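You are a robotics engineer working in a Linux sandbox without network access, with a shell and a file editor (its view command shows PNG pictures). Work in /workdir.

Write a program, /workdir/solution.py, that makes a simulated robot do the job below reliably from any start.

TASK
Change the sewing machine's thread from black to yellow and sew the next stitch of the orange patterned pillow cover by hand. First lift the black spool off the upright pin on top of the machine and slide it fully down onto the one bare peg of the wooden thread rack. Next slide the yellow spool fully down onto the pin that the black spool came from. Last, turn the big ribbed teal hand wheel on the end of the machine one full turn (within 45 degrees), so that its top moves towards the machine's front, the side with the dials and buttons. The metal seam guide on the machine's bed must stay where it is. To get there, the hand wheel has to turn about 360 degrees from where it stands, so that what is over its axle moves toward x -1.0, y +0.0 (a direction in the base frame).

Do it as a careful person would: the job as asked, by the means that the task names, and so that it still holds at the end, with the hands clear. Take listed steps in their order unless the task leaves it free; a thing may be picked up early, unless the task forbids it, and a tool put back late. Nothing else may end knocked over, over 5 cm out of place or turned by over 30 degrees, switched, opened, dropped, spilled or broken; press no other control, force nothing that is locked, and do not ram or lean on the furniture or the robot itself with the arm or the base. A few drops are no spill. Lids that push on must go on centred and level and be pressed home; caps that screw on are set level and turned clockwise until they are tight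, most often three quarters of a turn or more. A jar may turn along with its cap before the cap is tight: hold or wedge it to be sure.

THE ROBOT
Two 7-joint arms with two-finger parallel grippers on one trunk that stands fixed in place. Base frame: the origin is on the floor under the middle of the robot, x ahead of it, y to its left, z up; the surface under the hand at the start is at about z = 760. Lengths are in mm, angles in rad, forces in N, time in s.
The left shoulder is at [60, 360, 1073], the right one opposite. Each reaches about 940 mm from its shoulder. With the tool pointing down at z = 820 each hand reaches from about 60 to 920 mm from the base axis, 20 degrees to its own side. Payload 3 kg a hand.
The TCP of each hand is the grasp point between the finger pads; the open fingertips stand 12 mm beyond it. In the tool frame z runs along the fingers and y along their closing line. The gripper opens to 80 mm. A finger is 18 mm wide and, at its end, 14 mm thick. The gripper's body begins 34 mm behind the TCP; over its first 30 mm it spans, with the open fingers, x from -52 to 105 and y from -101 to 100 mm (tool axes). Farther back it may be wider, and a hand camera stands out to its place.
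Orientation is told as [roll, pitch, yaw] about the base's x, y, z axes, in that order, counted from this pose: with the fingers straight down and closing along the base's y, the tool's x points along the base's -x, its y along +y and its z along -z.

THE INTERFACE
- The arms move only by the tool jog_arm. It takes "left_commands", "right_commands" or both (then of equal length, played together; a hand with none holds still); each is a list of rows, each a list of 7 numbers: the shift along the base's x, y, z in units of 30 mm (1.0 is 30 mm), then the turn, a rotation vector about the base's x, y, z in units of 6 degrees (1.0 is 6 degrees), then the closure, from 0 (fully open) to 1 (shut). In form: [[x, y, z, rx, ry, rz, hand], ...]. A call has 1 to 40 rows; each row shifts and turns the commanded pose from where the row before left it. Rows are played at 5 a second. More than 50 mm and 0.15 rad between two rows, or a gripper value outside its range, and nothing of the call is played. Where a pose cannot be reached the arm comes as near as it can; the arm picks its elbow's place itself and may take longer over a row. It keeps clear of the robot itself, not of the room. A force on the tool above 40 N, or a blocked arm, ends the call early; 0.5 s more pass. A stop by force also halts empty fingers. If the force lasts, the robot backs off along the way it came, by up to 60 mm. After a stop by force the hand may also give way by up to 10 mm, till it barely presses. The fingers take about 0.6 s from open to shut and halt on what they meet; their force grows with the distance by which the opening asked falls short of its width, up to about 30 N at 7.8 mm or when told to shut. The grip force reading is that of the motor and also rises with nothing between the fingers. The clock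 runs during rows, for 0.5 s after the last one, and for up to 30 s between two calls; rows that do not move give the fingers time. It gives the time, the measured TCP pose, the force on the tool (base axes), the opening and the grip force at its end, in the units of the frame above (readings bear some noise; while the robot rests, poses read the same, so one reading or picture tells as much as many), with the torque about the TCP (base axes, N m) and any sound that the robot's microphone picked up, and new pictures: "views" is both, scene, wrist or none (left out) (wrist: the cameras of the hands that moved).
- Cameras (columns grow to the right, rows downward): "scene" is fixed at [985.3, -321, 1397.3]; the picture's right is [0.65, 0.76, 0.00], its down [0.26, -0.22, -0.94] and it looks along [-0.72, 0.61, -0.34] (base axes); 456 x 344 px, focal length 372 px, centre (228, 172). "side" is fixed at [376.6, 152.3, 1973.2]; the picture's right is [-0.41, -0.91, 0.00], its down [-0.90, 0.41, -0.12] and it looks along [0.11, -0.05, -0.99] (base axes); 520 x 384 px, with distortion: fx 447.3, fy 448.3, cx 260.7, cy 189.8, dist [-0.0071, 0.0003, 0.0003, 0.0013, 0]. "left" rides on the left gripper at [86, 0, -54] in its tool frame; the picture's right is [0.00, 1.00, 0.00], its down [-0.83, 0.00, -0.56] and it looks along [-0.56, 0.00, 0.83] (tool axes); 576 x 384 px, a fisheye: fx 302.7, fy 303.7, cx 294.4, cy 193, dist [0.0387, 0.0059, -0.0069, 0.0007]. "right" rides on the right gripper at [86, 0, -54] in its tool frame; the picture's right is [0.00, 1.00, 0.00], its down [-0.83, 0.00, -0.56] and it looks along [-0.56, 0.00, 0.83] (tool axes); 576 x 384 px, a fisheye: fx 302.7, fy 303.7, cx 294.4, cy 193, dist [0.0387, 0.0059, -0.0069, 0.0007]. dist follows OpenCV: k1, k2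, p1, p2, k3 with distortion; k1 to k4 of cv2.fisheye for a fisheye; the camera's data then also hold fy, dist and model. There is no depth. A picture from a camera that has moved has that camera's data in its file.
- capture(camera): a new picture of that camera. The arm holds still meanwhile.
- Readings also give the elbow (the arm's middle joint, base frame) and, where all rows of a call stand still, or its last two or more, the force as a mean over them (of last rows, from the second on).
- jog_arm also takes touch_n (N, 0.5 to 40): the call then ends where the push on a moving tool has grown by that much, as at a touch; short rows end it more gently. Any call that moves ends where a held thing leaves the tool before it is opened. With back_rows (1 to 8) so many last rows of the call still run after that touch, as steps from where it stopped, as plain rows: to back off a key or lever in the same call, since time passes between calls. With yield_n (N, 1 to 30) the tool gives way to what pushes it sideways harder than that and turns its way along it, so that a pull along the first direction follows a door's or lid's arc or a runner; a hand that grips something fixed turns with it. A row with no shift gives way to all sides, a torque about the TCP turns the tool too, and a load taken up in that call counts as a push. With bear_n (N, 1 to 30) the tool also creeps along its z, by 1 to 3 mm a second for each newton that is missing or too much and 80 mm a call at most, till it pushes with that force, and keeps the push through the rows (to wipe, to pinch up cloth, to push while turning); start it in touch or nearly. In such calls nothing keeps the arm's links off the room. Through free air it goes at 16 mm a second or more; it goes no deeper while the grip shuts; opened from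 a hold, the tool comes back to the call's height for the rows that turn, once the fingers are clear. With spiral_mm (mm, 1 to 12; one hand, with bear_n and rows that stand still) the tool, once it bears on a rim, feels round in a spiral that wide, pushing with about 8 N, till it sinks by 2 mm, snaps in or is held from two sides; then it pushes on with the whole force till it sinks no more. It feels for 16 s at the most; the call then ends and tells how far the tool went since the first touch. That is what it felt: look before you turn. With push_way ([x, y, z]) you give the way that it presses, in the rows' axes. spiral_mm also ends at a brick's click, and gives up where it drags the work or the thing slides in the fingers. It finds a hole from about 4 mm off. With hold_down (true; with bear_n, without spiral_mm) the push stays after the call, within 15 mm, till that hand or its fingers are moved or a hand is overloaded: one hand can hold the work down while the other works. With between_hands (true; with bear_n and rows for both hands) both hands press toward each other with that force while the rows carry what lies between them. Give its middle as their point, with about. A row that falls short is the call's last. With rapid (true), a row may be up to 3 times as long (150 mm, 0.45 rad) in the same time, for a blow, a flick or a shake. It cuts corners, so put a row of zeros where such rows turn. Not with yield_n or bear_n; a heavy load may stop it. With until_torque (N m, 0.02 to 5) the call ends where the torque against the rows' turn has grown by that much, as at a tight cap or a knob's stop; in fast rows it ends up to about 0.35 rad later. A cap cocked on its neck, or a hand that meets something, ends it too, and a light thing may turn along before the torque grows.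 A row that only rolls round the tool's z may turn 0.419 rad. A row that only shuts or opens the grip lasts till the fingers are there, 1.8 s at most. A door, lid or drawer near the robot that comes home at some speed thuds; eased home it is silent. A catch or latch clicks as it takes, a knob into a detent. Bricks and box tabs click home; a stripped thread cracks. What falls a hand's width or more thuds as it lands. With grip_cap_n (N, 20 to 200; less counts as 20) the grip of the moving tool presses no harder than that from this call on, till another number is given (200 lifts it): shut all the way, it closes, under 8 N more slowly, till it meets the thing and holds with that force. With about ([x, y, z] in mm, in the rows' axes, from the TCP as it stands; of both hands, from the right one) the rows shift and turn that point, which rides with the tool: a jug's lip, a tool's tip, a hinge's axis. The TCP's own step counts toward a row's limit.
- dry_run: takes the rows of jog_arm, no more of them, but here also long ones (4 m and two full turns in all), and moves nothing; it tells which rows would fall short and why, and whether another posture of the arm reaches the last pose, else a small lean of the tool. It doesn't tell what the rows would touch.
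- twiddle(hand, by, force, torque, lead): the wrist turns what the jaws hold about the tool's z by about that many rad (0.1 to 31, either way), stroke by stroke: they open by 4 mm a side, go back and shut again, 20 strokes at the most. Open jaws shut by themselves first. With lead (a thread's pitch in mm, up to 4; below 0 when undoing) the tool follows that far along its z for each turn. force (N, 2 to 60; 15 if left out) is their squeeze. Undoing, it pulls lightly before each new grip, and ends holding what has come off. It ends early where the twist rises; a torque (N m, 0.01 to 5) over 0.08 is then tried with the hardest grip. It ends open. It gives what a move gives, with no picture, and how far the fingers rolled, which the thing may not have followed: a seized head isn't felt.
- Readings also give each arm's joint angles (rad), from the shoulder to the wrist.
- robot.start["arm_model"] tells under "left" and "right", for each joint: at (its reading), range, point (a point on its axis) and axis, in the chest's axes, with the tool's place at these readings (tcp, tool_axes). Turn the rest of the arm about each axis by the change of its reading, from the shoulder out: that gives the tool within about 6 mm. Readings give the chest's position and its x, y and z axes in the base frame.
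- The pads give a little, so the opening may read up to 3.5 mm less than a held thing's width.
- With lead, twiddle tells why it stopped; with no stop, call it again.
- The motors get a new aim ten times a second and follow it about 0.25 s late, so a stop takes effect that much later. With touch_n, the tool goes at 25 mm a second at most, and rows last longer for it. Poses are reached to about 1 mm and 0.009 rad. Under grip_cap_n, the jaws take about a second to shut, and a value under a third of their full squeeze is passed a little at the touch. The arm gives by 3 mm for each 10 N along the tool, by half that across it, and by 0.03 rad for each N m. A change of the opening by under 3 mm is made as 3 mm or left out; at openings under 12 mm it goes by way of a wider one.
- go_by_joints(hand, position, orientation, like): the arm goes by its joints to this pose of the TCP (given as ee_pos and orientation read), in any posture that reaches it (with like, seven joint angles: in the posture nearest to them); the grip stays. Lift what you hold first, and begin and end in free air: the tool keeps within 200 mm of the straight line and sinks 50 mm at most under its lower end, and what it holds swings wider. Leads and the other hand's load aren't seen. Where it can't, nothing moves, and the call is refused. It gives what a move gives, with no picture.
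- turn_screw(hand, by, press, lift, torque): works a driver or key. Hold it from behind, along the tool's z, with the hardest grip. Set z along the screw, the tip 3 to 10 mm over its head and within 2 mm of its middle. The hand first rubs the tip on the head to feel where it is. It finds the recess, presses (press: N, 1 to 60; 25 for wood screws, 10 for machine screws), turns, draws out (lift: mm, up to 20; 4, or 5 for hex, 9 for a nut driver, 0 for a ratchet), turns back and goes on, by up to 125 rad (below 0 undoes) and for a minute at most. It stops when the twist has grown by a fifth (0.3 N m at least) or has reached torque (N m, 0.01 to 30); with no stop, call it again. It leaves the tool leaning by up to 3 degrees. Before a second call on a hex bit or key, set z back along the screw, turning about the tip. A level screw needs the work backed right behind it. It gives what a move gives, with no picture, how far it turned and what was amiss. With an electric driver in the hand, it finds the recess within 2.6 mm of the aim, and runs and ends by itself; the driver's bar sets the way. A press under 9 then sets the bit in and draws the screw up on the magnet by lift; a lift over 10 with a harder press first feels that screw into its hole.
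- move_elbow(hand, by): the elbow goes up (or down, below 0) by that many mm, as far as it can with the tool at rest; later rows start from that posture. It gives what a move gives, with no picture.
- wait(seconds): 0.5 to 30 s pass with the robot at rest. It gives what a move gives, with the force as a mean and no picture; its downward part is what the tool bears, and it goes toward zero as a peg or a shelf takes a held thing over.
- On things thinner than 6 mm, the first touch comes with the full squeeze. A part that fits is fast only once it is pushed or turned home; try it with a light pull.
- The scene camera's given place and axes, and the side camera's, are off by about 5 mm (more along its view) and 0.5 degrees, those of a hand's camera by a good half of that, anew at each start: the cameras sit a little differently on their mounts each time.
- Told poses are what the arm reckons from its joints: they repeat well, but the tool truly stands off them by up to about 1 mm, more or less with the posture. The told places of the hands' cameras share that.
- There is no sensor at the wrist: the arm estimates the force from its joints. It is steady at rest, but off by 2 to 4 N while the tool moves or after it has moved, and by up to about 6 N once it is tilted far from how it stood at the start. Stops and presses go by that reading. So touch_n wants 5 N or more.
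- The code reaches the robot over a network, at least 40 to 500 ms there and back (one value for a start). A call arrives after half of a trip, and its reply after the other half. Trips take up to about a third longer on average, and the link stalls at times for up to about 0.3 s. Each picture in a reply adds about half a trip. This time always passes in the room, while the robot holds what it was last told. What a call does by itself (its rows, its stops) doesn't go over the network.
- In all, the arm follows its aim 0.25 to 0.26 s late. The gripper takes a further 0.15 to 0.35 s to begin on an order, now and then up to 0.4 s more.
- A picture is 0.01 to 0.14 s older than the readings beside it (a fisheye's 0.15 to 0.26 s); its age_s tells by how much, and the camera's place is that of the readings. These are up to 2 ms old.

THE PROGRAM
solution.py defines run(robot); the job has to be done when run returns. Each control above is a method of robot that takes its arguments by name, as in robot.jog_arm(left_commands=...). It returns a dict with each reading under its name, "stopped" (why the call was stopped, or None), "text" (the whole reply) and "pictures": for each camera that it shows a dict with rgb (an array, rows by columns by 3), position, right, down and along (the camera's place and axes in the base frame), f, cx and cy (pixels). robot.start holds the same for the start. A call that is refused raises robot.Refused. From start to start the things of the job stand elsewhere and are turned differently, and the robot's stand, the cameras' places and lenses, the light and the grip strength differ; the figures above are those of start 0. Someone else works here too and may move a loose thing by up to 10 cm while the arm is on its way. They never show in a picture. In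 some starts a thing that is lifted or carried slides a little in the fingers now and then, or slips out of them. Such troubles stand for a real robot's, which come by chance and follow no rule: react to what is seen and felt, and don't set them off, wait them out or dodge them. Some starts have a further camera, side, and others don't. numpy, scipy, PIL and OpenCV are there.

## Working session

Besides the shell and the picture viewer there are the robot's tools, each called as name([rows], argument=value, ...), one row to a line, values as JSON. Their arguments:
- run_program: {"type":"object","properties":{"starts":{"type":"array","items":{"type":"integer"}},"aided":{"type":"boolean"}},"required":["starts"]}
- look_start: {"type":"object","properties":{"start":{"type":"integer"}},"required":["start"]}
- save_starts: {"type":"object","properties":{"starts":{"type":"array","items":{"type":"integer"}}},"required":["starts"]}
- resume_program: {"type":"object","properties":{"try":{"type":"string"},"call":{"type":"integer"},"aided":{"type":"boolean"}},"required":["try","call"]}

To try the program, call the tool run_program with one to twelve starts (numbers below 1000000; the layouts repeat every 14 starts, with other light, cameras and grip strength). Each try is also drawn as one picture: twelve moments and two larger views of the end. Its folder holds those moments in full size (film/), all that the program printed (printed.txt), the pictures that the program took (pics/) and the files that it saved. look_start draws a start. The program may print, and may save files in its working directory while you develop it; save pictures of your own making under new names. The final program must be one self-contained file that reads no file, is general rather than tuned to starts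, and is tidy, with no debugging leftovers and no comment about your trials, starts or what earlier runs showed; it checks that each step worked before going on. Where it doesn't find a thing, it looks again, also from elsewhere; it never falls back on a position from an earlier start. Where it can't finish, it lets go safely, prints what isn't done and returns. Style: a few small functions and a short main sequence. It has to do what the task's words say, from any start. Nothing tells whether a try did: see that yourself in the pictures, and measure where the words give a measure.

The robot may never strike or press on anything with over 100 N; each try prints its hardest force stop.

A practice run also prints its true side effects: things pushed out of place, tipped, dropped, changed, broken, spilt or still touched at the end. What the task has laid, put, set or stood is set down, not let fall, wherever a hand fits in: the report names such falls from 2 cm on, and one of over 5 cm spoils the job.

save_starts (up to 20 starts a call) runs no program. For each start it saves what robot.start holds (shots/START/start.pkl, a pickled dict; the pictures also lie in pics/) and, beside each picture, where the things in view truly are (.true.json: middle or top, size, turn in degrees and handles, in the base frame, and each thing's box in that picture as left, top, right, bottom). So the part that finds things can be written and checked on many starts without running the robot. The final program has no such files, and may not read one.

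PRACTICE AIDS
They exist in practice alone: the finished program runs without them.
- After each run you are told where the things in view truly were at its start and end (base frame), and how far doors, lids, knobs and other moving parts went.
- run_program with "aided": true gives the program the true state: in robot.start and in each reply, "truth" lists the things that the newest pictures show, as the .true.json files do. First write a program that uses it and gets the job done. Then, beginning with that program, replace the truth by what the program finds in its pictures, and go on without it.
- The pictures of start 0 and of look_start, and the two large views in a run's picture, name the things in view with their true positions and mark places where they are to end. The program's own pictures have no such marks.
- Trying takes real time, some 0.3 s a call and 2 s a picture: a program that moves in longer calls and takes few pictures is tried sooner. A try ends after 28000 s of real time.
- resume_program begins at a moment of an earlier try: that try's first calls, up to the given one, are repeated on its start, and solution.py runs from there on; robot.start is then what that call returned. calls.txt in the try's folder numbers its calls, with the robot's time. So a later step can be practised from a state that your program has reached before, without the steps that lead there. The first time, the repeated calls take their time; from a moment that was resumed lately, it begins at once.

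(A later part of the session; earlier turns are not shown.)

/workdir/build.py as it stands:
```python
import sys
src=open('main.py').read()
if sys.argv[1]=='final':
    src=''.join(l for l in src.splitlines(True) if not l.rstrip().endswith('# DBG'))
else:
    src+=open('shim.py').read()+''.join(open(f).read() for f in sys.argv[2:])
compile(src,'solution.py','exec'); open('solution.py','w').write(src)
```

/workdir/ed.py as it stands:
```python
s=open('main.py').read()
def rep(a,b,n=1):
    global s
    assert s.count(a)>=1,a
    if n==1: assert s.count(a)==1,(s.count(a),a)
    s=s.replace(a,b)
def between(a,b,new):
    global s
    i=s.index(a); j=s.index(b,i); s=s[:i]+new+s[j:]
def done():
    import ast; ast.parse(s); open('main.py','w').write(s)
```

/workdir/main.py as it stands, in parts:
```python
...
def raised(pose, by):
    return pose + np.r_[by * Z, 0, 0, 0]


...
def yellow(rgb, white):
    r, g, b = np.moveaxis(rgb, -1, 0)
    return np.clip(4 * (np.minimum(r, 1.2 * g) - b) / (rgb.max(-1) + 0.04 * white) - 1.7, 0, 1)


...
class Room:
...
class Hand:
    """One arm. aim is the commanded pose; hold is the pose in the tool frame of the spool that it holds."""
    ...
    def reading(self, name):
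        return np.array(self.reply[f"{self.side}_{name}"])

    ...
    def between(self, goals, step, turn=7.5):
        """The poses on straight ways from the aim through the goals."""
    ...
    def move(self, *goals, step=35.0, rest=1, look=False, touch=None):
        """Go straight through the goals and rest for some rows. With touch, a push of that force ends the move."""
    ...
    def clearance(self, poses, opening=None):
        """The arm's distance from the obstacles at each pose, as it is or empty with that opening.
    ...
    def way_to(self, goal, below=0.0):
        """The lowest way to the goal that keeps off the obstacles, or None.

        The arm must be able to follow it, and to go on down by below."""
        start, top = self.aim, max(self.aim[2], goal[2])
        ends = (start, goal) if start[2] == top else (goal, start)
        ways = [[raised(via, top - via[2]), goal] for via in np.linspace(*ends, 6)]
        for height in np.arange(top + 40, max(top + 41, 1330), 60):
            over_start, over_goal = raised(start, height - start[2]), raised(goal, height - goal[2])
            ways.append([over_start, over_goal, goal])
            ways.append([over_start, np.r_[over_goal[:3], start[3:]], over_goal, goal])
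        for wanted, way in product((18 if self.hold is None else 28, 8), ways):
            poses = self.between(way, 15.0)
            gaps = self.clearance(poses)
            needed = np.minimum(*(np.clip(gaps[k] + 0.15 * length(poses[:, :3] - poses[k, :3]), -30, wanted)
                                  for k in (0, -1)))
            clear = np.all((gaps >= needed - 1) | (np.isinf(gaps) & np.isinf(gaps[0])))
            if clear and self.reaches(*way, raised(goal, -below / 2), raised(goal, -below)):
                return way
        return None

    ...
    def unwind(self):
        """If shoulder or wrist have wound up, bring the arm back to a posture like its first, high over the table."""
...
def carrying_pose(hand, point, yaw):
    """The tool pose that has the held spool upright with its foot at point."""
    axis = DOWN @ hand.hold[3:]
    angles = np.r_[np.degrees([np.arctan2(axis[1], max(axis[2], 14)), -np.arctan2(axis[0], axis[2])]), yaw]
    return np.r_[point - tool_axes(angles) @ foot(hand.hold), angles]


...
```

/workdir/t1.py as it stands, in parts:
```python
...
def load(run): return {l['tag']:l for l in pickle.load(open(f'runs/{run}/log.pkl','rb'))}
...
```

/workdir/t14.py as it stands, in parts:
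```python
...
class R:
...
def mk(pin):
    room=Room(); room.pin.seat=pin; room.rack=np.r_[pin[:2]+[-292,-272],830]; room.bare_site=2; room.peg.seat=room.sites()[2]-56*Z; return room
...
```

```bash
cd /workdir; sed -n 780,1110p main.py; cat shim.py; cat probe.py; cat t20.py
```

```text
    grasps, seats = [], [*product((0, -12, 12, -25, 25), (-16, -8, 0, 8, 16), (10, 23)),
                         *product((-40, 40, 90, 73, 107), [0], [20])]
    for (skew, along, play), flip, lean, back in product(seats, (0, 180), (-20, 0, 20, 45), (7, 9, 12)):
        grasp = lying_grasp(pose, flip, skew, along, lean, back)
        width = 2 * SPOOL_HALF + 3 if skew > 60 else 2 * FLANGE_RADIUS + abs(skew) / 2.2
        cost = (15 * ((skew, along, lean, back) != (0, -16, -20, 7)) + min(abs(skew), 40) / 8 + abs(along) / 16
                + abs(lean) / 20 + back - play / 6 + abs(grasp[5]) / 120)
        grasps.append((*grasp, width + play, cost))
    return np.array(grasps)


def approach_gaps(hand, grasps, opening):
    """The least clearance on the way down to each of these tool poses."""
    return np.min([hand.clearance(raised(grasps, up), opening) for up in (0, 20, 40, 70)], axis=0)


def rise_clear(hand):
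    """Rise till the hand and what it holds are clear of the things around."""
    poses = np.array([raised(hand.aim, by) for by in range(0, 101, 5)])
    gaps = hand.clearance(poses)
    return hand.move(poses[np.argmax(gaps >= min(20, gaps.max() - 1))], step=10, look=True)


def pick_up(hand, spool):
    """Come down on the spool in the cheapest way that has room, grip it and lift it straight up."""
    grasps = upright_grasps(spool.pose, hand.room.pin.yaw) if upright(spool.pose) else lying_grasps(spool.pose)
    gaps = approach_gaps(hand, grasps[:, :6], grasps[:, 6])
    grasps = grasps[[k for k in np.argsort(grasps[:, 7] - np.minimum(gaps, 5)) if gaps[k] > -1.5]]
    hand.travel(*raised(grasps[:, :6], 70), below=70)
    chosen = grasps[length(raised(grasps[:, :6], 70) - hand.aim).argmin()]
    trace("GRASP", chosen, hand.clearance(chosen[None, :6], chosen[6]))  # DBG
    hand.grip(chosen[6])
    hand.move(raised(chosen[:6], 25), step=8, touch=15)
    hand.move(chosen[:6] + np.r_[hand.aim[:2] - hand.place[:2], 0, 0, 0, 0], step=5, touch=15)
    if hand.place[2] > chosen[2] + 6:
        raise Trouble(f"something is in the way of the {spool.name}")
    hand.grip(0)
    hand.take_hold(spool.pose)
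    hand.spool, spool.pose = spool, None
    settle_hold(hand)
    hand.move(raised(hand.aim, 6), step=3)
    view = rise_clear(hand)
    if upright(hand.held_pose()):
        measure_hold(hand, view)
        rise_clear(hand)


def settle_hold(hand):
    """The closing pads centre the spool and turn it square to them. Its end nearer the palm counts as the upper."""
    axis = Y if hand.reading("grip_width") > 40 else unit(hand.hold[3:] * [1, 0, 1])
    hand.hold = np.r_[hand.hold[:3] * [1, 0, 1], SPOOL_HALF * axis * (-1 if axis[2] > 0 else 1)]


def free_spots(hand):
    """Places on the table before the machine with room around them, the nearest first."""
    room = hand.room
    offsets = np.array(list(product((-315, -280, -245), range(-60, 341, 50), [room.table - room.pin.seat[2]])))
    spots = room.pin.seat + offsets @ heading(room.pin.yaw).T
    return sorted(spots, key=lambda spot: length(spot - hand.place) - 30 * min(room.distance(spot + 130 * Z), 128))


def resting_choices(hand):
    """(cost, tool pose, grasp to follow) for standing the held spool on a free spot, or else for laying it there."""
    machine_yaw, axis = hand.room.pin.yaw, DOWN @ hand.hold[3:]
    level = np.degrees(np.arctan(axis[2] / (axis[0] + 1e-9))) if abs(axis[1]) < 20 else 0.0
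    for (rank, spot), yaw in product(enumerate(free_spots(hand)), machine_yaw + np.arange(-180, 91, 45)):
        cost = 20 * rank + abs(yaw - hand.aim[5]) / 4
        if abs(axis[1]) < 10:
            yield cost, carrying_pose(hand, spot, yaw), np.r_[spot + GRIP_HEIGHT * Z, 0, 0, machine_yaw]
        if length((spot - hand.place)[:2]) > 60:
            axes = tool_axes((0, level, yaw))
            lying = np.r_[spot + FLANGE_RADIUS * Z, axes @ hand.hold[3:]]
            for flip in (0, 180):
                yield 1000 + cost, np.r_[lying[:3] - axes @ hand.hold[:3], 0, level, yaw], lying_grasp(lying, flip)


def put_down(hand):
    """Set the held spool down where it can be taken well, let go and rise."""
    choices = np.array([choice[1:] for choice in sorted(resting_choices(hand), key=lambda choice: choice[0])])
    poses, grasps = choices.reshape(-1, 2, 6).transpose(1, 0, 2)
    clear = ((hand.clearance(raised(poses, 6), 45) > 4) & (hand.clearance(raised(poses, 45)) > 10)
             & (approach_gaps(hand, grasps, 44) > 0))
    view = hand.travel(*raised(poses[clear], 45), look=True, below=45)
    with suppress(Trouble):
        measure_hold(hand, view)
    if upright(hand.held_pose()):
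        hand.move(carrying_pose(hand, foot(hand.held_pose()), hand.aim[5]))
    pose = hand.held_pose()
    gap = pose[2] - hand.room.table - (SPOOL_HALF if upright(pose) else FLANGE_RADIUS)
    hand.move(raised(hand.aim, 8 - gap), step=10)
    hand.move(raised(hand.aim, -9), step=2, touch=12)
    hand.spool.pose = hand.held_pose()
    hand.grip(min(hand.reading("grip_width") + 24, 80))
    hand.move(raised(hand.aim, 70), step=12)


def hover_over(hand, post):
    """Bring the held spool upright over the post and measure both from there."""
    room = hand.room
    for _ in range(3):
        if post is room.peg:
            view = hand.travel(*hand.viewpoints(room.rack, 200, [(0, 0, post.yaw)]), look=True)
            if not room.see_rack(view, 260):
                find_rack(hand)
                continue
            measure_hold(hand, view)
        top = post.seat + (post.height + 32) * Z
        measure_hold(hand, hand.travel(carrying_pose(hand, top, post.yaw), look=True))
        if hand.clearance(carrying_pose(hand, post.seat + 4 * Z, post.yaw)[None], RELEASE)[0] < -2:
            raise Trouble("the spool sits too badly in the fingers to be slid on")
        hand.move(carrying_pose(hand, top, post.yaw), step=10)
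        views = hand.look_aside(35)
        if post is room.pin or not rack_moved(room, views[-1]):
            measure_post(post, views)
            return
    raise Trouble("the rack did not stay in its place")


def rack_moved(room, view):
    return room.taken_sites(view).sum() < 4


def lower_to(hand, post, point, gaps):
    """Bring the spool's foot down to these gaps over point, in short steps that correct its line."""
    off = np.zeros(6)
    for gap in gaps:
        hand.move(carrying_pose(hand, point + gap * Z, post.yaw) + off, step=6, rest=2)
        off[:3] += 0.6 * (point + gap * Z - foot(hand.held_pose()))


def press_on(hand, post):
    """Press the spool lightly down from just over the post's top. Returns whether it went on."""
    slack = hand.place[2] - hand.aim[2]
    for push in (6, 4):
        hand.move(raised(hand.aim, -push), step=1.5, rest=2)
        trace("lag", hand.place[2] - hand.aim[2] - slack)  # DBG
        if hand.place[2] - hand.aim[2] - slack > 1.5:
            return False
    measure_hold(hand, hand.move(look=True))
    off = foot(hand.held_pose()) - post.seat
    return length(off[:2]) < 3.5 and off[2] < post.height - 5


def find_entry(hand, post):
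    """Try the spool on the post's top, each time at the likeliest offset that is left, until it goes on."""
    offsets = plane(np.zeros(3), 4, 0.2)
    chance = (1 + length(offsets) ** 2) ** -2
    for _ in range(20):
        tip, nudge = post.seat + post.height * Z, offsets.reshape(-1, 3)[ndimage.gaussian_filter(chance, 2).argmax()]
        view = hand.move(carrying_pose(hand, tip + nudge + 12 * Z, post.yaw), step=8, look=True)
        if post is hand.room.peg and rack_moved(hand.room, view):
            hand.move(raised(hand.aim, 40), step=10)
            hover_over(hand, post)
            continue
        measure_hold(hand, view)
        lower_to(hand, post, tip + nudge, (10, 8, 6, 4, 2))
        tried = (foot(hand.held_pose()) - tip) * [1, 1, 0]
        trace("ENTRY", nudge, foot(hand.held_pose()) - tip)  # DBG
        if press_on(hand, post):
            return
        hand.move(raised(hand.aim, 16), step=5)
        chance *= 1 - 0.8 * np.exp(-(length(offsets - tried) / 0.7) ** 4)
    raise Trouble(f"the {hand.spool.name} did not go on")


def slide_on(hand, post):
    """Slide the held spool fully down the post, and let go only once it is seen to be down."""
    hover_over(hand, post)
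    find_entry(hand, post)
    for _ in range(5):
        gap = foot(hand.held_pose())[2] - post.seat[2]
        hand.move(raised(hand.aim, -gap - 1.5), step=4, touch=12)
        measure_hold(hand, hand.move(look=True))
        trace("SEAT", foot(hand.held_pose()) - post.seat)  # DBG
        if post.bears(hand.held_pose()):
            hand.spool.pose = standing_on(post.seat)
            hand.grip(RELEASE)
            hand.move(raised(hand.aim, 60), step=12)
            return
    raise Trouble(f"the {hand.spool.name} did not slide fully down")


def free_hand(hand):
    """After a failed step: rise, and put down a spool that is still held."""
    for _ in range(3):
        with suppress(Trouble):
            if hand.hold is None:
                hand.grip(max(hand.opening, 44))
            hand.move(raised(hand.aim, 60), step=10)
            if hand.hold is not None:
                put_down(hand)
            return
    raise Hopeless("the hand could not be freed")


def put_on(hand, spool, post):
    """Get the spool onto the post from wherever it is or gets to, until it is seen to sit there."""
    for _ in range(16):
        try:
            near = hand.place if spool.pose is None else spool.pose
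            hand.unwind()
            find_spool(hand, spool, near)
            if post.bears(spool.pose):
                return
            pick_up(hand, spool)
            if upright(hand.held_pose()):
                slide_on(hand, post)
            else:
                put_down(hand)
        except Trouble as trouble:
            print(f"Trying again: {trouble}.")
            trace("TROUBLE", trouble)  # DBG
            free_hand(hand)
    raise Hopeless(f"the {spool.name} could not be put on")


# ---------------------------------------------------------------- the hand wheel

def wheel_centre(view, guess, axis):
    """Where the picture shows the wheel's centre in the plane through guess, or None."""
    across = np.array([np.cross(axis, Z), Z])

    def edges(x, eye, _):
        angles = np.arange(0, 360, 6)
        rear = np.cos(np.radians(angles)) * facing(guess, axis, eye)[3] > WHEEL_RADIUS
        middle = guess + x[:2] @ across
        return np.concatenate([round_edges(middle + side * WHEEL_RIM * axis, axis, x[2], angles[part], eye)
                               for side, part in ((-1, rear), (1, ~rear))])

    def shade(rgb, _):
        return 60 - 150 * np.clip(teal(rgb), 0, 0.4)

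    x, support = fit_edges([view], edges, np.array([0, 0, WHEEL_RADIUS]), np.array([20, 20, 2]),
                           [(shade, reach) for reach in (24, 16, 10, 6, 4, 3)])
    trace("wheel", x, support, views=[view], edges=lambda eye: edges(x, eye, x))  # DBG
    return guess + x[:2] @ across if support > 0.3 else None


def mark_angle(view, centre, axis):
    """The angle of the white mark on the wheel's face, from its top toward the machine's front."""
    angles = np.arange(0.0, 360)
    spokes = Rotation.from_rotvec(np.outer(angles, axis), degrees=True).apply(Z)
    pale = view.colours(centre + WHEEL_FACE * axis + np.arange(12, 21)[:, None, None] * spokes).min(-1).mean(0)
    contrast = pale - np.maximum(np.roll(pale, 18), np.roll(pale, -18))
    trace("mark", angles[contrast.argmax()], contrast.max())  # DBG
    if contrast.max() < 12:
        raise Trouble("the wheel's mark was not seen")
    return angles[contrast.argmax()]


def turn_wheel(hand):
    """Turn the wheel's top toward the machine's front by a full turn, in strokes that are checked on its mark."""
    room = hand.room
    axis = heading(room.pin.yaw) @ -Y
    centre = room.pin.seat + heading(room.pin.yaw) @ WHEEL_CENTRE

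    def before_wheel(gap, angle):
        return np.r_[centre + gap * axis, 90, 90 - angle, room.pin.yaw]

    # Seen from opposite sides of the axle, the camera's mounting error cancels.
    hand.grip(80)
    for gap in (90, 130, 170):
        hand.travel(before_wheel(gap, 90))
        views = [hand.move(before_wheel(gap, angle), look=True) for angle in (180, 0)]
        seen = [wheel_centre(view, centre, axis) for view in views]
        if all(point is not None for point in seen):
            break
    else:
        raise Hopeless("the hand wheel was not found")
    centre, mark, turned = np.mean(seen, axis=0), mark_angle(views[1], seen[1], axis), 0.0
    trace("centre", centre)  # DBG
    for _ in range(8):
        stroke = min(360 - turned, 185)
        try:
            hand.move(before_wheel(35, 0))
            hand.move(before_wheel(7, 0), step=6)
            hand.grip(0)
            if hand.reading("grip_width") > 1.7 * WHEEL_RADIUS:
                hand.move(before_wheel(7, stroke))
        except Trouble as trouble:
            print(f"Trying again: {trouble}.")
        rolled = 90 - hand.aim[4]
        hand.grip(80)
        hand.move(before_wheel(35, rolled), step=8)
        before, mark = mark, mark_angle(hand.move(before_wheel(gap, 0), look=True), seen[1], axis)
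        turned += rolled / 2 + wrap(mark - before - rolled / 2)
        trace("turned", turned)  # DBG
        if abs(turned - 360) < 15:
            return
    raise Trouble(f"the wheel turned by {turned:.0f} degrees only")


# ---------------------------------------------------------------- the job

def withdraw(hand):
    """Put down what the hand still holds and take it clear of the work."""
    try:
        if hand.opening == 0:
            free_hand(hand)
        hand.park()
    except (Trouble, Hopeless, hand.robot.Refused) as trouble:
        print(f"Could not withdraw: {trouble}.")


def run(robot):
    room = Room()
    left, right = Hand(robot, "left", room), Hand(robot, "right", room)
    to_do = ["black spool onto the rack", "yellow spool onto the machine", "one turn of the hand wheel"]
    try:
        right.park()
        find_machine(left)
        survey_rack(left)
        find_spool(left, room.yellow, room.pin.seat - heading(room.pin.yaw) @ [200, 0, 0])
        put_on(left, room.black, room.peg)
        to_do.pop(0)
        put_on(left, room.yellow, room.pin)
        to_do.pop(0)
        left.park()
        turn_wheel(right)
        to_do.pop(0)
    except (Trouble, Hopeless, robot.Refused) as trouble:
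        print(f"Stopped: {trouble}.")
    withdraw(left)
    withdraw(right)
    print("Not done: " + "; ".join(to_do) + "." if to_do else "Done.")


# ---- dev shim
import pickle, time
np.set_printoptions(precision=2, suppress=True, linewidth=200)
_TXT = open('out.txt', 'w'); _LOG = []; _FITS = []
def _fmt(a): return '%.2f' % a if isinstance(a, (float, np.floating)) else str(a)
def trace(*a, views=None, edges=None):
    if views:
        _FITS.append((a[0], [(v.picture.get('n'), v.pixels(edges(v.eye)[:, 0])) for v in views]))
        a = a + ('fit#%d' % (len(_FITS) - 1),)
    print('   ', *map(_fmt, a), file=_TXT, flush=True)
def trace_move(h, goal):
    r = h.reply; n = ''
    if r.get('pictures') and h.side in r['pictures']:
        r['pictures'][h.side]['n'] = len(_LOG); n = 'pic%d' % len(_LOG)
        _LOG.append(dict(tag=n, pic=r['pictures'][h.side], p=h.place, R=h.axes, mount=h.mount, hold=h.hold, truth=r.get('truth'), w=h.reading('grip_width')))
    print(h.side[0], r['clock'], goal.round(1), (h.place - goal[:3]).round(1), 'F', h.reading('force'), 'q', np.array(r.get(h.side + '_joint angles', [0] * 7)).round(1).tolist(), 'w', h.reading('grip_width'), n, (r['stopped'] or '')[:70], file=_TXT, flush=True)
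_run = run
def run(robot):
    t = time.time()
    try:
        _run(robot)
    finally:
        pickle.dump(_LOG, open('log.pkl', 'wb')); pickle.dump(_FITS, open('fits.pkl', 'wb'))
        trace('real', time.time() - t, 'cpu', time.process_time())


def run(robot):
    room = Room(); h = Hand(robot, "left", room); h.opening = 43.8
    h.aim = np.array([394.22, 298.06, 847.55, 0, -20, 45.47]); h.aim_axes = tool_axes(h.aim[3:])
    rows = h.rows(h.between([raised(h.aim, -45)], 8))
    print(robot.dry_run(**rows)['text'][:400])
    for k in range(2):
        r = robot.jog_arm(**rows, touch_n=15) if k == 0 else robot.jog_arm(**rows)
        print('STOPPED', r['stopped'], 'POS', r['left_ee_pos'], 'TEXT', r['text'][:700].replace('\n', ' | '))
import sys,json
sys.argv=['x','0','0']
exec(open('t14.py').read().split("if __name__")[0])
for i in range(14):
    T=json.load(open(f'shots/{i}/pics/000_left.true.json'))['things']
    pin=np.array([t['top'] for t in T if t['name']=='spool pin'][0])
    Ts=[t for f in ('left','right','scene') for t in json.load(open(f'shots/{i}/pics/000_{f}.true.json'))['things'] if t['name']=='thread spool' and abs(t.get('centre',[0,0,0])[2]-788)<2]
    yel=np.array(Ts[0]['centre']); room=mk(pin); room.yellow.pose=np.r_[yel,0,0,28]; out=[]
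    hand=Hand(R(pin+[0,0,108]),'left',room); hand.hold=np.array([0,0,10,0,0,-28.]); hand.reply['left_grip_width']=21
    g=hand.viewpoints(room.rack,200,[(0,0,0)])[0]; w=hand.way_to(g); P=hand.between(w,5.); out.append((np.array(w)[:,:3]-np.r_[pin[:2],0]).tolist()); hi=5*np.sum(P[:,2]>1125); c=hand.clearance(P)[20:].min()
    room.yellow.pose=None
    hand=Hand(R(yel+[0,0,36]),'left',room); hand.hold=np.array([0,0,10,0,0,-28.]); hand.reply['left_grip_width']=21
    g=carrying_pose(hand,pin+80*Z,0); w2=hand.way_to(g); P2=hand.between(w2,5.)
    print(i,'black',np.array(w)[:-1,:3]-np.r_[pin[:2],0],'high',hi,'min %.0f'%c,'| yellow',np.array(w2)[:-1,:3]-np.r_[pin[:2],0],'high',5*np.sum(P2[:,2]>1125),'min %.0f'%hand.clearance(P2)[20:].min())
```

```bash
cd /workdir; cat > t22.py <<'EOF'
import sys,json
sys.argv=['x','0','0']
exec(open('t14.py').read().split("if __name__")[0])
for i in (0,5,7):
    T=json.load(open(f'shots/{i}/pics/000_left.true.json'))['things']
    pin=np.array([t['top'] for t in T if t['name']=='spool pin'][0])
    Ts=[t for f in ('left','right','scene') for t in json.load(open(f'shots/{i}/pics/000_{f}.true.json'))['things'] if t['name']=='thread spool' and abs(t.get('centre',[0,0,0])[2]-788)<2]
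    yel=np.array(Ts[0]['centre']); room=mk(pin)
    room.yellow.pose=None
    hand=Hand(R(yel+[0,0,36]),'left',room); hand.hold=np.array([0,0,10,0,0,-28.]); hand.reply['left_grip_width']=21
    g=carrying_pose(hand,pin+80*Z,0); w2=hand.way_to(g); P2=hand.between(w2,15.)
    print(i,'yellow rel',yel-pin, 'way',np.array(w2)[:,:3]-pin)
    print(np.c_[P2[:,:3]-pin,hand.clearance(P2)].round().astype(int).tolist())
EOF
python t22.py; awk 'length>120' main.py; cat runs/012_start17/calls.txt | sed -n 80,95p; sed -n 1,60p t14.py
```

```text
0 yellow rel [-184. -145. -266.] way [[-147. -116.  118.]
 [   0.    0.  118.]]
[[-184, -145, -230, 25], [-182, -144, -216, 24], [-181, -143, -201, 22], [-179, -141, -186, 20], [-178, -140, -172, 19], [-176, -139, -158, 17], [-175, -138, -143, 16], [-173, -137, -128, 16], [-172, -135, -114, 21], [-170, -134, -100, 29], [-169, -133, -85, 35], [-167, -132, -70, 33], [-166, -130, -56, 32], [-164, -129, -42, 35], [-163, -128, -27, 42], [-161, -127, -12, 52], [-159, -126, 2, 62], [-158, -124, 16, 66], [-156, -123, 31, 68], [-155, -122, 46, 71], [-153, -121, 60, 76], [-152, -120, 74, 84], [-150, -118, 89, 93], [-149, -117, 104, 103], [-147, -116, 118, 113], [-136, -107, 118, 106], [-125, -98, 118, 98], [-113, -89, 118, 90], [-102, -80, 118, 82], [-91, -71, 118, 75], [-79, -62, 118, 68], [-68, -54, 118, 64], [-57, -45, 118, 61], [-45, -36, 118, 58], [-34, -27, 118, 48], [-23, -18, 118, 39], [-11, -9, 118, 33], [0, 0, 118, 32]]
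5 yellow rel [-180.  -44. -266.] way [[-144.  -35.  118.]
 [   0.    0.  118.]]
[[-180, -44, -230, 21], [-178, -44, -216, 20], [-177, -43, -201, 18], [-176, -43, -186, 16], [-174, -43, -172, 15], [-172, -42, -158, 14], [-171, -42, -143, 12], [-170, -41, -128, 12], [-168, -41, -114, 18], [-166, -41, -100, 26], [-165, -40, -85, 24], [-164, -40, -70, 22], [-162, -40, -56, 22], [-160, -39, -42, 27], [-159, -39, -27, 36], [-158, -38, -12, 48], [-156, -38, 2, 59], [-154, -38, 16, 58], [-153, -37, 31, 59], [-152, -37, 46, 63], [-150, -37, 60, 70], [-148, -36, 74, 78], [-147, -36, 89, 88], [-146, -36, 104, 99], [-144, -35, 118, 111], [-130, -32, 118, 102], [-115, -28, 118, 94], [-101, -25, 118, 87], [-86, -21, 118, 80], [-72, -18, 118, 72], [-58, -14, 118, 60], [-43, -11, 118, 49], [-29, -7, 118, 39], [-14, -4, 118, 33], [0, 0, 118, 32]]
7 yellow rel [-182.   26. -266.] way [[-146.   21.  118.]
 [   0.    0.  118.]]
[[-182, 26, -230, 23], [-180, 26, -216, 21], [-179, 26, -201, 20], [-177, 25, -186, 18], [-176, 25, -172, 17], [-174, 25, -158, 15], [-173, 25, -143, 14], [-171, 24, -128, 14], [-170, 24, -114, 19], [-168, 24, -100, 27], [-167, 24, -85, 26], [-165, 24, -70, 24], [-164, 23, -56, 24], [-162, 23, -42, 28], [-161, 23, -27, 37], [-159, 23, -12, 49], [-158, 23, 2, 60], [-156, 22, 16, 60], [-155, 22, 31, 61], [-153, 22, 46, 65], [-152, 22, 60, 71], [-150, 21, 74, 79], [-149, 21, 89, 89], [-147, 21, 104, 100], [-146, 21, 118, 112], [-131, 19, 118, 103], [-116, 17, 118, 95], [-102, 15, 118, 88], [-87, 12, 118, 83], [-73, 10, 118, 71], [-58, 8, 118, 59], [-44, 6, 118, 48], [-29, 4, 118, 39], [-15, 2, 118, 33], [0, 0, 118, 32]]
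80 152.1 s dry_run
81 156.7 s jog_arm
82 157.8 s jog_arm
83 159.6 s jog_arm
84 161.6 s jog_arm
85 163.5 s jog_arm
86 168.0 s dry_run
87 171.0 s jog_arm
88 172.1 s jog_arm
89 173.5 s jog_arm
90 174.4 s jog_arm
91 175.8 s jog_arm
92 177.1 s jog_arm
93 178.4 s jog_arm
94 178.8 s dry_run
95 184.4 s jog_arm
import sys,time
src=open('main.py').read(); exec(src)
np.set_printoptions(precision=0,suppress=True,linewidth=220)
G=[]
def trace(*a,**k):
    if a[0]=='GRASP': G.append('%s gap %.1f'%(a[1][3:],a[2][0]))
def trace_move(*a): pass
def measure_hold(*a): pass
class R:
    class Refused(Exception): pass
    def __init__(s,p):
        s.p=np.array(p,float); s.R=DOWN.copy(); s.w=80; s.n=0; s.start=s.rep(); s.stop=21
    def rep(s): return dict(**{'left_joint angles':[0]*7},left_ee_pos=s.p.copy(),left_orientation=Rotation.from_matrix(s.R@DOWN).as_euler('xyz'),left_grip_width=s.w,stopped=None,pictures={},text='')
    def dry_run(s,**k): return dict(text='every row is in reach')
    def jog_arm(s,left_commands,**k):
        for r in np.array(left_commands):
            s.p+=30*r[:3]; s.R=Rotation.from_rotvec(6*r[3:6],degrees=True).as_matrix()@s.R; s.n+=1
            if r[6]==1: s.w=56 if s.w>55 else 21
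            else: s.w=80*(1-r[6])
        return s.rep()
Hand.view=lambda s:None
def case(pin,c,a,yel=None):
    room=mk(pin); rb=R([450,200,1240]); hand=Hand(rb,'left',room); sp=room.black; sp.pose=np.r_[c,28*heading(a)@X]; t=time.time(); G.clear(); res=''
    if yel is not None: room.yellow.pose=standing_on(np.r_[yel,760])
    try:
        for _ in range(3):
            pick_up(hand,sp)
            if upright(hand.held_pose()): res+=' DONE'; break
            put_down(hand); res+=' %s'%(sp.pose-np.r_[pin[:2],0,0,0,0])
    except Trouble as e: res+=' FAIL %s held=%s'%(e,hand.hold is not None)
    print(pin[:2],c-np.r_[pin[:2],0],'%3.0f'%a,G[:1],res,'%.0fs'%(time.time()-t),flush=True)
def mk(pin):
    room=Room(); room.pin.seat=pin; room.rack=np.r_[pin[:2]+[-292,-272],830]; room.bare_site=2; room.peg.seat=room.sites()[2]-56*Z; return room
if __name__=='__main__':
  rng=np.random.default_rng(int(sys.argv[1]))
  if sys.argv[1]=='0':
    case(np.array([722,272,1054.]),np.array([426.5,10.4,784]),116.5,(496,393)); case(np.array([672,272,1054.]),np.array([384.2,65,784.5]),71,(483,435)); case(np.array([672,322,1054.]),np.array([419.6,81,786]),6,(467,320)); case(np.array([672,272,1054.]),np.array([436,253,770]),64)
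  for k in range(int(sys.argv[2])):
    pin=np.array([rng.choice([622,672,722]),rng.choice([222,272,322]),1054.]); room=mk(pin)
    while 1:
        floor=rng.choice([760,760,840,1054,774,774]); c=np.r_[pin[:2]+[rng.uniform(-420,20),rng.uniform(-420,300)],floor+10.4]; a=rng.uniform(0,180)
        end=28*heading(a)@X; P=c+np.outer([-.63,0,.63],end); yel=pin[:2]+[rng.uniform(-245,-180),rng.uniform(-70,190)]
        if room.distance(P).min()>10.3 and abs(room.distance(c-10.4*Z))<.1 and length(c[:2]-yel)>45: break
    case(pin,c,a,yel)
```

```bash
cd /workdir; cp main.py main_v6.py; python - <<'EOF'
exec(open('ed.py').read())
rep("for wanted, way in product((18 if self.hold is None else 28, 8), ways):","for wanted, way in product((18, 8) if self.hold is None else (28, 18, 8), ways):")
done()
EOF
python t20.py
cat > probe.py <<'EOF'


def run(robot):
    room = Room(); h = Hand(robot, "left", room)
    print('start', h.reading('joint angles'), h.aim)
    h.move(raised(h.aim, 60))
    print(h.reading('joint angles'), h.aim)
    h.move(np.array([h.aim[0], h.aim[1], 1100, *h.aim[3:]]))
    print(h.reading('joint angles'), h.aim)
    robot.start['left_joint angles'] = [0.02,-0.5,0.07,2.0,0.03,1.65,0.08]
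    h.unwind()
    print(h.reading('joint angles'), h.aim, h.place, h.reply['text'][:400])
    h.move(raised(h.aim, 20))
    print(h.reading('joint angles'), h.aim, h.place)
EOF
grep -n "" runs/012_start17/out.txt | sed -n 60,130p | cut -c1-220
```

```text
0 black [[ -64.  -54. 1162.]] high 155 min 48 | yellow [[-184. -145. 1172.]] high 285 min 26
1 black [[ -64.  -54. 1162.]] high 155 min 48 | yellow [[-191.  -72. 1172.]] high 255 min 32
2 black [[ -64.  -54. 1162.]] high 155 min 48 | yellow [[-191.  -48. 1172.]] high 250 min 32
3 black [[ -64.  -54. 1162.]] high 155 min 48 | yellow [[-192.  -27. 1172.]] high 245 min 32
4 black [[ -64.  -54. 1162.]] high 155 min 48 | yellow [[-166.   32. 1172.]] high 220 min 32
5 black [[ -64.  -54. 1162.]] high 155 min 48 | yellow [[-180.  -44. 1172.]] high 240 min 22
6 black [[ -64.  -54. 1162.]] high 155 min 48 | yellow [[-136.   73. 1172.]] high 205 min 32
7 black [[ -64.  -54. 1162.]] high 155 min 48 | yellow [[-182.   26. 1172.]] high 235 min 24
8 black [[ -64.  -54. 1162.]] high 155 min 48 | yellow [[-164.   -2. 1172.]] high 215 min 32
9 black [[ -64.  -54. 1162.]] high 155 min 48 | yellow [[ -97.   39. 1172.]] high 160 min 28
10 black [[ -64.  -54. 1162.]] high 155 min 48 | yellow [[-189.  163. 1172.]] high 300 min 31
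11 black [[ -64.  -54. 1162.]] high 155 min 48 | yellow [[ -98.   76. 1172.]] high 180 min 30
12 black [[ -64.  -54. 1162.]] high 155 min 48 | yellow [[-157.   21. 1172.]] high 210 min 27
13 black [[ -64.  -54. 1162.]] high 155 min 48 | yellow [[-162.   66. 1172.]] high 225 min 32
60:    guesses [(0.89, [503, 271, 771, 27, 7, 0]), (0.62, [644, 541, 851, 27, 7, 0]), (0.51, [647, 430, 851, 14, 24, 0]), (0.51, [500, 271, 789, 0, 0, 28])]
61:l 105.4 [496.4 270.6 853.9   0.    0.    0.2] [ 0.5  0.2 -0. ] F [ 0.7 -1.8 -0.7] q [-0.4  0.5  0.5] w 44.5  
62:l 106.5 [496.4 270.6 853.9   0.    0.    0.2] [-0.1 -0.6 -0.1] F [ 0.7 -1.7 -0.7] q [-0.4  0.5  0.5] w 44.5  
63:l 108.3 [496.5 235.6 853.9   0.    0.    0.2] [-0.  -0.6 -0.2] F [ 2.4 -1.3 -1. ] q [-0.4  0.5  0.6] w 44.5 pic16 
64:l 110.3 [496.2 305.6 853.9   0.    0.    0.2] [-0.1 -0.7 -0.3] F [-0.1 -1.8  0. ] q [-0.4  0.5  0.4] w 44.5 pic17 
65:l 112.2 [496.4 270.6 853.9   0.    0.    0.2] [-0.5 -0.4 -0.2] F [ 0.6 -0.8 -0.4] q [-0.4  0.5  0.5] w 44.5 pic18 
66:    see_rack None
67:    guesses [(0.98, [503, 271, 771, 27, 7, 0]), (0.65, [497, 271, 789, 0, 0, 28])]
68:    fit_spool [503.81 271.13 770.56  27.62   4.56  -0.17] 0.97 0.97 fit#3
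69:l 121.8 [ 488.   268.5  848.     0.     0.  -158.6] [-0.5 -0.5 -0.6] F [ 0.2  0.2 -1.1] q [-1.   0.7 -1.9] w 44.5  
70:l 123.0 [ 488.   268.5  848.     0.     0.  -158.6] [-0.5 -0.5 -0.7] F [ 0.2  0.2 -1. ] q [-1.   0.7 -1.9] w 44.5  
71:    GRASP [ 488.03  268.52  777.97    0.      0.   -158.62   48.6    21.99] [3.99]
72:l 124.7 [ 488.   268.5  848.     0.     0.  -158.6] [ 0.4  0.1 -0.6] F [ 0.7 -0.1 -1. ] q [-1.   0.7 -1.9] w 48.3  
73:l 127.4 [ 488.   268.5  803.     0.     0.  -158.6] [-0.2 -0.  -0.5] F [ 0.5 -1.4  0.6] q [-1.1  0.6 -1.8] w 48.3  
74:l 129.6 [ 488.3  268.5  778.     0.     0.  -158.6] [-0.1 -0.  -0.6] F [ 0.4 -0.3 -0.6] q [-1.2  0.6 -1.7] w 48.3  
75:l 131.3 [ 488.3  268.5  778.     0.     0.  -158.6] [ 0.   0.3 -0.3] F [ 0.1 -0.7 -0.1] q [-1.2  0.6 -1.7] w 19.2  
76:l 132.7 [ 488.3  268.5  784.     0.     0.  -158.6] [-0.6 -0.   0.1] F [ 0.2 -0.3 -0.8] q [-1.2  0.6 -1.7] w 19.2  
77:l 135.6 [ 488.3  268.5  854.     0.     0.  -158.6] [-0.7 -0.1 -0.7] F [-0.1 -0.9 -1.4] q [-1.   0.7 -1.9] w 19.2 pic19 
78:l 139.9 [ 396.4  300.4  822.7    0.     0.  -134.8] [-0.9 -0.2 -0.4] F [ 1.1 -1.1 -0.8] q [-1.   0.4 -1.5] w 19.2  
79:l 141.6 [ 396.4  300.4  822.7    0.     0.  -134.8] [ 0.2  0.6 -0.1] F [ 0.5 -1.  -0.8] q [-1.   0.4 -1.5] w 19.2 pic20 
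80:    fit_spool [407.95 311.93 815.49 -19.41 -20.18  -0.12] 0.84 0.73 fit#4
81:    fit_spool [405.53 309.43 816.43 -19.39 -20.12   1.73] 0.49 0.82 fit#5
82:    fit_spool [406.93 310.88 816.95 -19.35 -20.07   2.63] 0.72 0.87 fit#6
83:    fit_spool [407.95 311.93 815.49 -19.41 -20.18  -0.12] 0.84 0.73 fit#7
84:    fit_spool [407.94 311.93 815.49 -19.41 -20.18  -0.11] 0.84 0.73 fit#8
85:    fit_spool [407.94 311.93 815.49 -19.41 -20.18  -0.12] 0.85 0.73 fit#9
86:    fit_spool [407.94 311.92 815.48 -19.41 -20.18  -0.11] 0.84 0.73 fit#10
87:    fit_spool [407.93 311.92 815.48 -19.41 -20.18  -0.11] 0.84 0.73 fit#11
88:    fit_spool [416.44 320.75 815.6  -19.44 -20.15   0.11] 0.33 0.40 fit#12
89:    fit_spool [416.43 320.74 815.59 -19.45 -20.15   0.11] 0.33 0.40 fit#13
90:    fit_spool [408.71 315.52 802.64 -19.41 -20.18   0.13] 0.20 0.28 fit#14
91:    fit_spool [407.34 314.58 800.35 -19.42 -20.17   0.12] 0.19 0.27 fit#15
92:    fit_spool [407.28 314.52 800.22 -19.46 -20.13   0.13] 0.19 0.26 fit#16
93:    fit_spool [408.18 310.75 786.77 -19.27 -20.31   0.1 ] 0.02 0.15 fit#17
94:    fit_spool [407.3  312.11 782.69 -17.37 -21.96   0.1 ] 0.01 -0.10 fit#18
95:    HOLD [ 15.72   0.35   7.19 -28.     0.45  -0.02] 0.84
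96:l 145.7 [ 396.4  300.4  786.2    0.     0.  -134.8] [1.  0.5 0.1] F [ 0.8 -0.6 -0.6] q [-1.2  0.4 -1.3] w 19.2  
97:l 147.6 [ 396.4  300.4  777.2    0.     0.  -134.8] [0.4 0.4 0.9] F [ 0.4 -0.9 -0.2] q [-1.3  0.4 -1.2] w 19.2  
98:l 149.3 [ 396.4  300.4  777.2    0.     0.  -134.8] [0.4 0.5 0.3] F [ 0.1 -1.5 -0.2] q [-1.3  0.4 -1.2] w 43.2  
99:l 151.5 [ 396.4  300.4  847.2    0.     0.  -134.8] [0.8 0.7 0.8] F [ 0.7 -0.2 -0.1] q [-0.9  0.5 -1.6] w 43.2  
100:l 156.7 [401.7 311.7 853.9   0.    0.    0.2] [0.9 0.2 0.9] F [ 0.6  0.1 -0.6] q [-0.4  0.4  0.4] w 43.2  
101:l 157.8 [401.7 311.7 853.9   0.    0.    0.2] [-0.5 -1.  -0. ] F [ 0.9 -0.2 -0.7] q [-0.4  0.4  0.4] w 43.2  
102:l 159.6 [401.9 276.7 853.9   0.    0.    0.2] [-0.4 -0.5 -0. ] F [ 0.3 -0.4 -0.1] q [-0.3  0.4  0.5] w 43.2 pic21 
103:l 161.6 [401.6 346.7 853.9   0.    0.    0.2] [-0.7 -0.2  0.3] F [ 0.2 -0.8 -0.7] q [-0.5  0.4  0.4] w 43.2 pic22 
104:l 163.5 [401.7 311.7 853.9   0.    0.    0.2] [-0.8 -0.1 -0.1] F [ 0.2 -1.2  0.3] q [-0.4  0.4  0.4] w 43.2 pic23 
105:    see_rack None
106:    guesses [(0.98, [408, 309, 771, 20, 20, 0]), (0.6, [408, 318, 789, 0, 0, 28])]
107:    fit_spool [407.12 311.17 770.47  19.63  19.96  -0.43] 0.99 0.93 fit#19
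108:l 171.0 [394.2 298.1 847.5   0.  -20.   45.5] [0.3 0.  0.1] F [-0.5  0.1 -0.1] q [-1.2  0.3  2.1] w 43.2  
109:l 172.1 [394.2 298.1 847.5   0.  -20.   45.5] [-0.5 -0.2  0.2] F [-0.4  0.2 -0.2] q [-1.2  0.3  2.1] w 43.2  
110:    GRASP [394.22 298.06 777.55   0.   -20.    45.47  43.8    5.55] [2.62]
111:l 173.5 [394.2 298.1 847.5   0.  -20.   45.5] [-0.6 -0.2  0.2] F [-0.5 -0.1 -0.2] q [-1.2  0.3  2.1] w 43.2  
112:l 174.4 [394.2 298.1 802.5   0.  -20.   45.5] [-0.4 -0.3 43.3] F [-0.4 -0.1  0.8] q [-1.2  0.3  2.1] w 43.2  
113:    TROUBLE the left arm did not get to its goal
114:l 175.8 [394.2 298.1 802.5   0.  -20.   45.5] [-0.3 -0.4 43.2] F [-0.4  0.1  0.6] q [-1.2  0.3  2.1] w 43.2  
115:l 177.1 [394.2 298.1 802.5   0.  -20.   45.5] [-0.3 -0.4 43.2] F [-0.5 -0.1  0.6] q [-1.2  0.3  2.1] w 43.2  
116:l 178.4 [394.2 298.1 802.5   0.  -20.   45.5] [-0.3 -0.4 43.2] F [-0.6 -0.1  0.6] q [-1.2  0.3  2.1] w 43.2  
117:l 184.4 [ 300.  600. 1250.    0.    0.    0.] [ 0.2  0.3 42.5] F [ 0.8 -1.8 -0.2] q [-0.8  2.3  0.3] w 43.2  
118:r 185.3 [ 300. -600. 1250.    0.    0.    0.] [0.6 0.4 0. ] F [-1.2  0.6 -1. ] q [-0.4  1.7 -0.3] w 80.0  
119:r 186.5 [ 300. -600. 1250.    0.    0.    0.] [-0.1 -0.2  0.2] F [-1.1  0.6 -1. ] q [-0.4  1.7 -0.3] w 80.0  
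120:    real 1110.93 cpu 20.97
```

```bash
cd /workdir; python build.py dev probe.py
```

```text
(no output)
```

resume_program(try="012_start17", call=89)

```text
start 17: the program ran to its end; ended at 189 s after 7 calls; force stops 0; side effects: none; picture: runs/014_start17/film.png
truly, at the start (base frame, mm): thread spool middle [722.0, 322.0, 1082.0], turned -90.0 degrees; middle front peg of the thread rack top [406.0, 50.0, 773.0], turned -90.0 degrees; thread spool middle [530.0, 295.0, 788.0], turned -80.0 degrees; spool pin top [722.0, 322.0, 1054.0], turned -90.0 degrees; hand wheel middle [708.0, 190.0, 1006.0], turned to 0.0 degrees (shut 0.0, open 360.0); magnetic seam guide middle [708.0, 476.0, 846.0], turned -90.0 degrees; carrying handle middle [735.0, 415.0, 1060.0], turned to -0.0 degrees (shut 0.0, open 90.0); winder spindle middle [692.0, 254.0, 1062.0], turned to -0.0 degrees (shut 0.0, open 360.0); thread tension dial middle [651.0, 545.0, 1008.0], turned to 0.0 degrees (shut -80.0, open 80.0); speed slider middle [654.0, 402.0, 982.0], slid to 0.0 (shut 0.0, open 48.0); reverse button middle [658.0, 446.0, 981.0], slid to -0.0 (shut 0.0, open 4.0); sew button middle [658.0, 476.0, 981.0], slid to -0.0 (shut 0.0, open 4.0); stitch pattern dial middle [651.0, 260.0, 1008.0], turned to -60.0 degrees (shut -60.0, open 60.0)
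truly, at the end (base frame, mm): thread spool middle [407.0, 311.0, 770.0], turned -44.0 degrees; middle front peg of the thread rack top [406.0, 50.0, 773.0], turned -90.0 degrees; thread spool middle [551.0, 346.0, 770.0], turned -29.0 degrees; spool pin top [722.0, 322.0, 1054.0], turned -90.0 degrees; hand wheel middle [708.0, 190.0, 1006.0], turned to 0.4 degrees (shut 0.0, open 360.0); magnetic seam guide middle [708.0, 476.0, 846.0], turned -90.0 degrees; thread tension dial middle [651.0, 545.0, 1008.0], turned to 0.0 degrees (shut -80.0, open 80.0)
truly, parts that move: hand wheel turns from 0 (shut) to 360 (open) degrees: 0 at the start, 0 to 0.4 on the way, 0.4 at the end; carrying handle turns from 0 (shut) to 90 (open) degrees: -0 at the start, -0 to -0 on the way, -0 at the end; winder spindle turns from 0 (shut) to 360 (open) degrees: -0 at the start, -0 to -0 on the way, -0 at the end; thread tension dial turns from -80 (shut) to 80 (open) degrees: 0 at the start, 0 to 0 on the way, 0 at the end; speed slider slides from 0 (shut) to 48 (open) mm: 0 at the start, 0 to 0 on the way, 0 at the end; reverse button slides from 0 (shut) to 4 (open) mm: -0 at the start, -0 to -0 on the way, -0 at the end; sew button slides from 0 (shut) to 4 (open) mm: -0 at the start, -0 to -0 on the way, -0 at the end; stitch pattern dial turns from -60 (shut) to 60 (open) degrees: -60 at the start, -60 to -60 on the way, -60 at the end
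start [-2.71  0.08  2.83  2.89 -1.22  0.32  2.07] [393.5  297.8  847.8    0.4  -19.82  45.32]
[-2.5   0.37  2.65  2.94 -0.99  0.55  1.83] [393.5  297.8  907.8    0.4  -19.82  45.32]
[-2.2   0.9   2.64  2.7  -0.76  1.3   1.62] [ 393.5   297.8  1100.      0.4   -19.82   45.32]
[-0.05 -0.79 -0.46  2.22 -0.32  1.65 -0.42] [ 300.  600. 1250.    0.    0.    0.] [ 300.   600.3 1250.2] clock: 187.8
left_ee_pos: [300.0, 600.3, 1250.2]
left_orientation: [0.002, 0.002, 0.0]
left_force: [1.0, -0.3, -0.5]
left_moment: [0.07, 0.28, 0.13]
left_grip_width: 80.0
left_finger_force: 0.1
left_joint angles: [-0.054, -0.787, -0.461, 2.218, -0.323, 1.653, -0.419]
left_elbow: [-113.0, 387.0, 1348.0]
right_ee_pos: [300.6, -599.2, 1250.1]
right_orientation: [0.0, 0.0, 0.0]
right_force: [-0.5, -0.
[-0.05 -0.77 -0.45  2.16 -0.31  1.7  -0.42] [ 300.  600. 1270.    0.    0.    0.] [ 299.7  600.6 1269.9]
```

```bash
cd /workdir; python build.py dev
```

```text
(no output)
```

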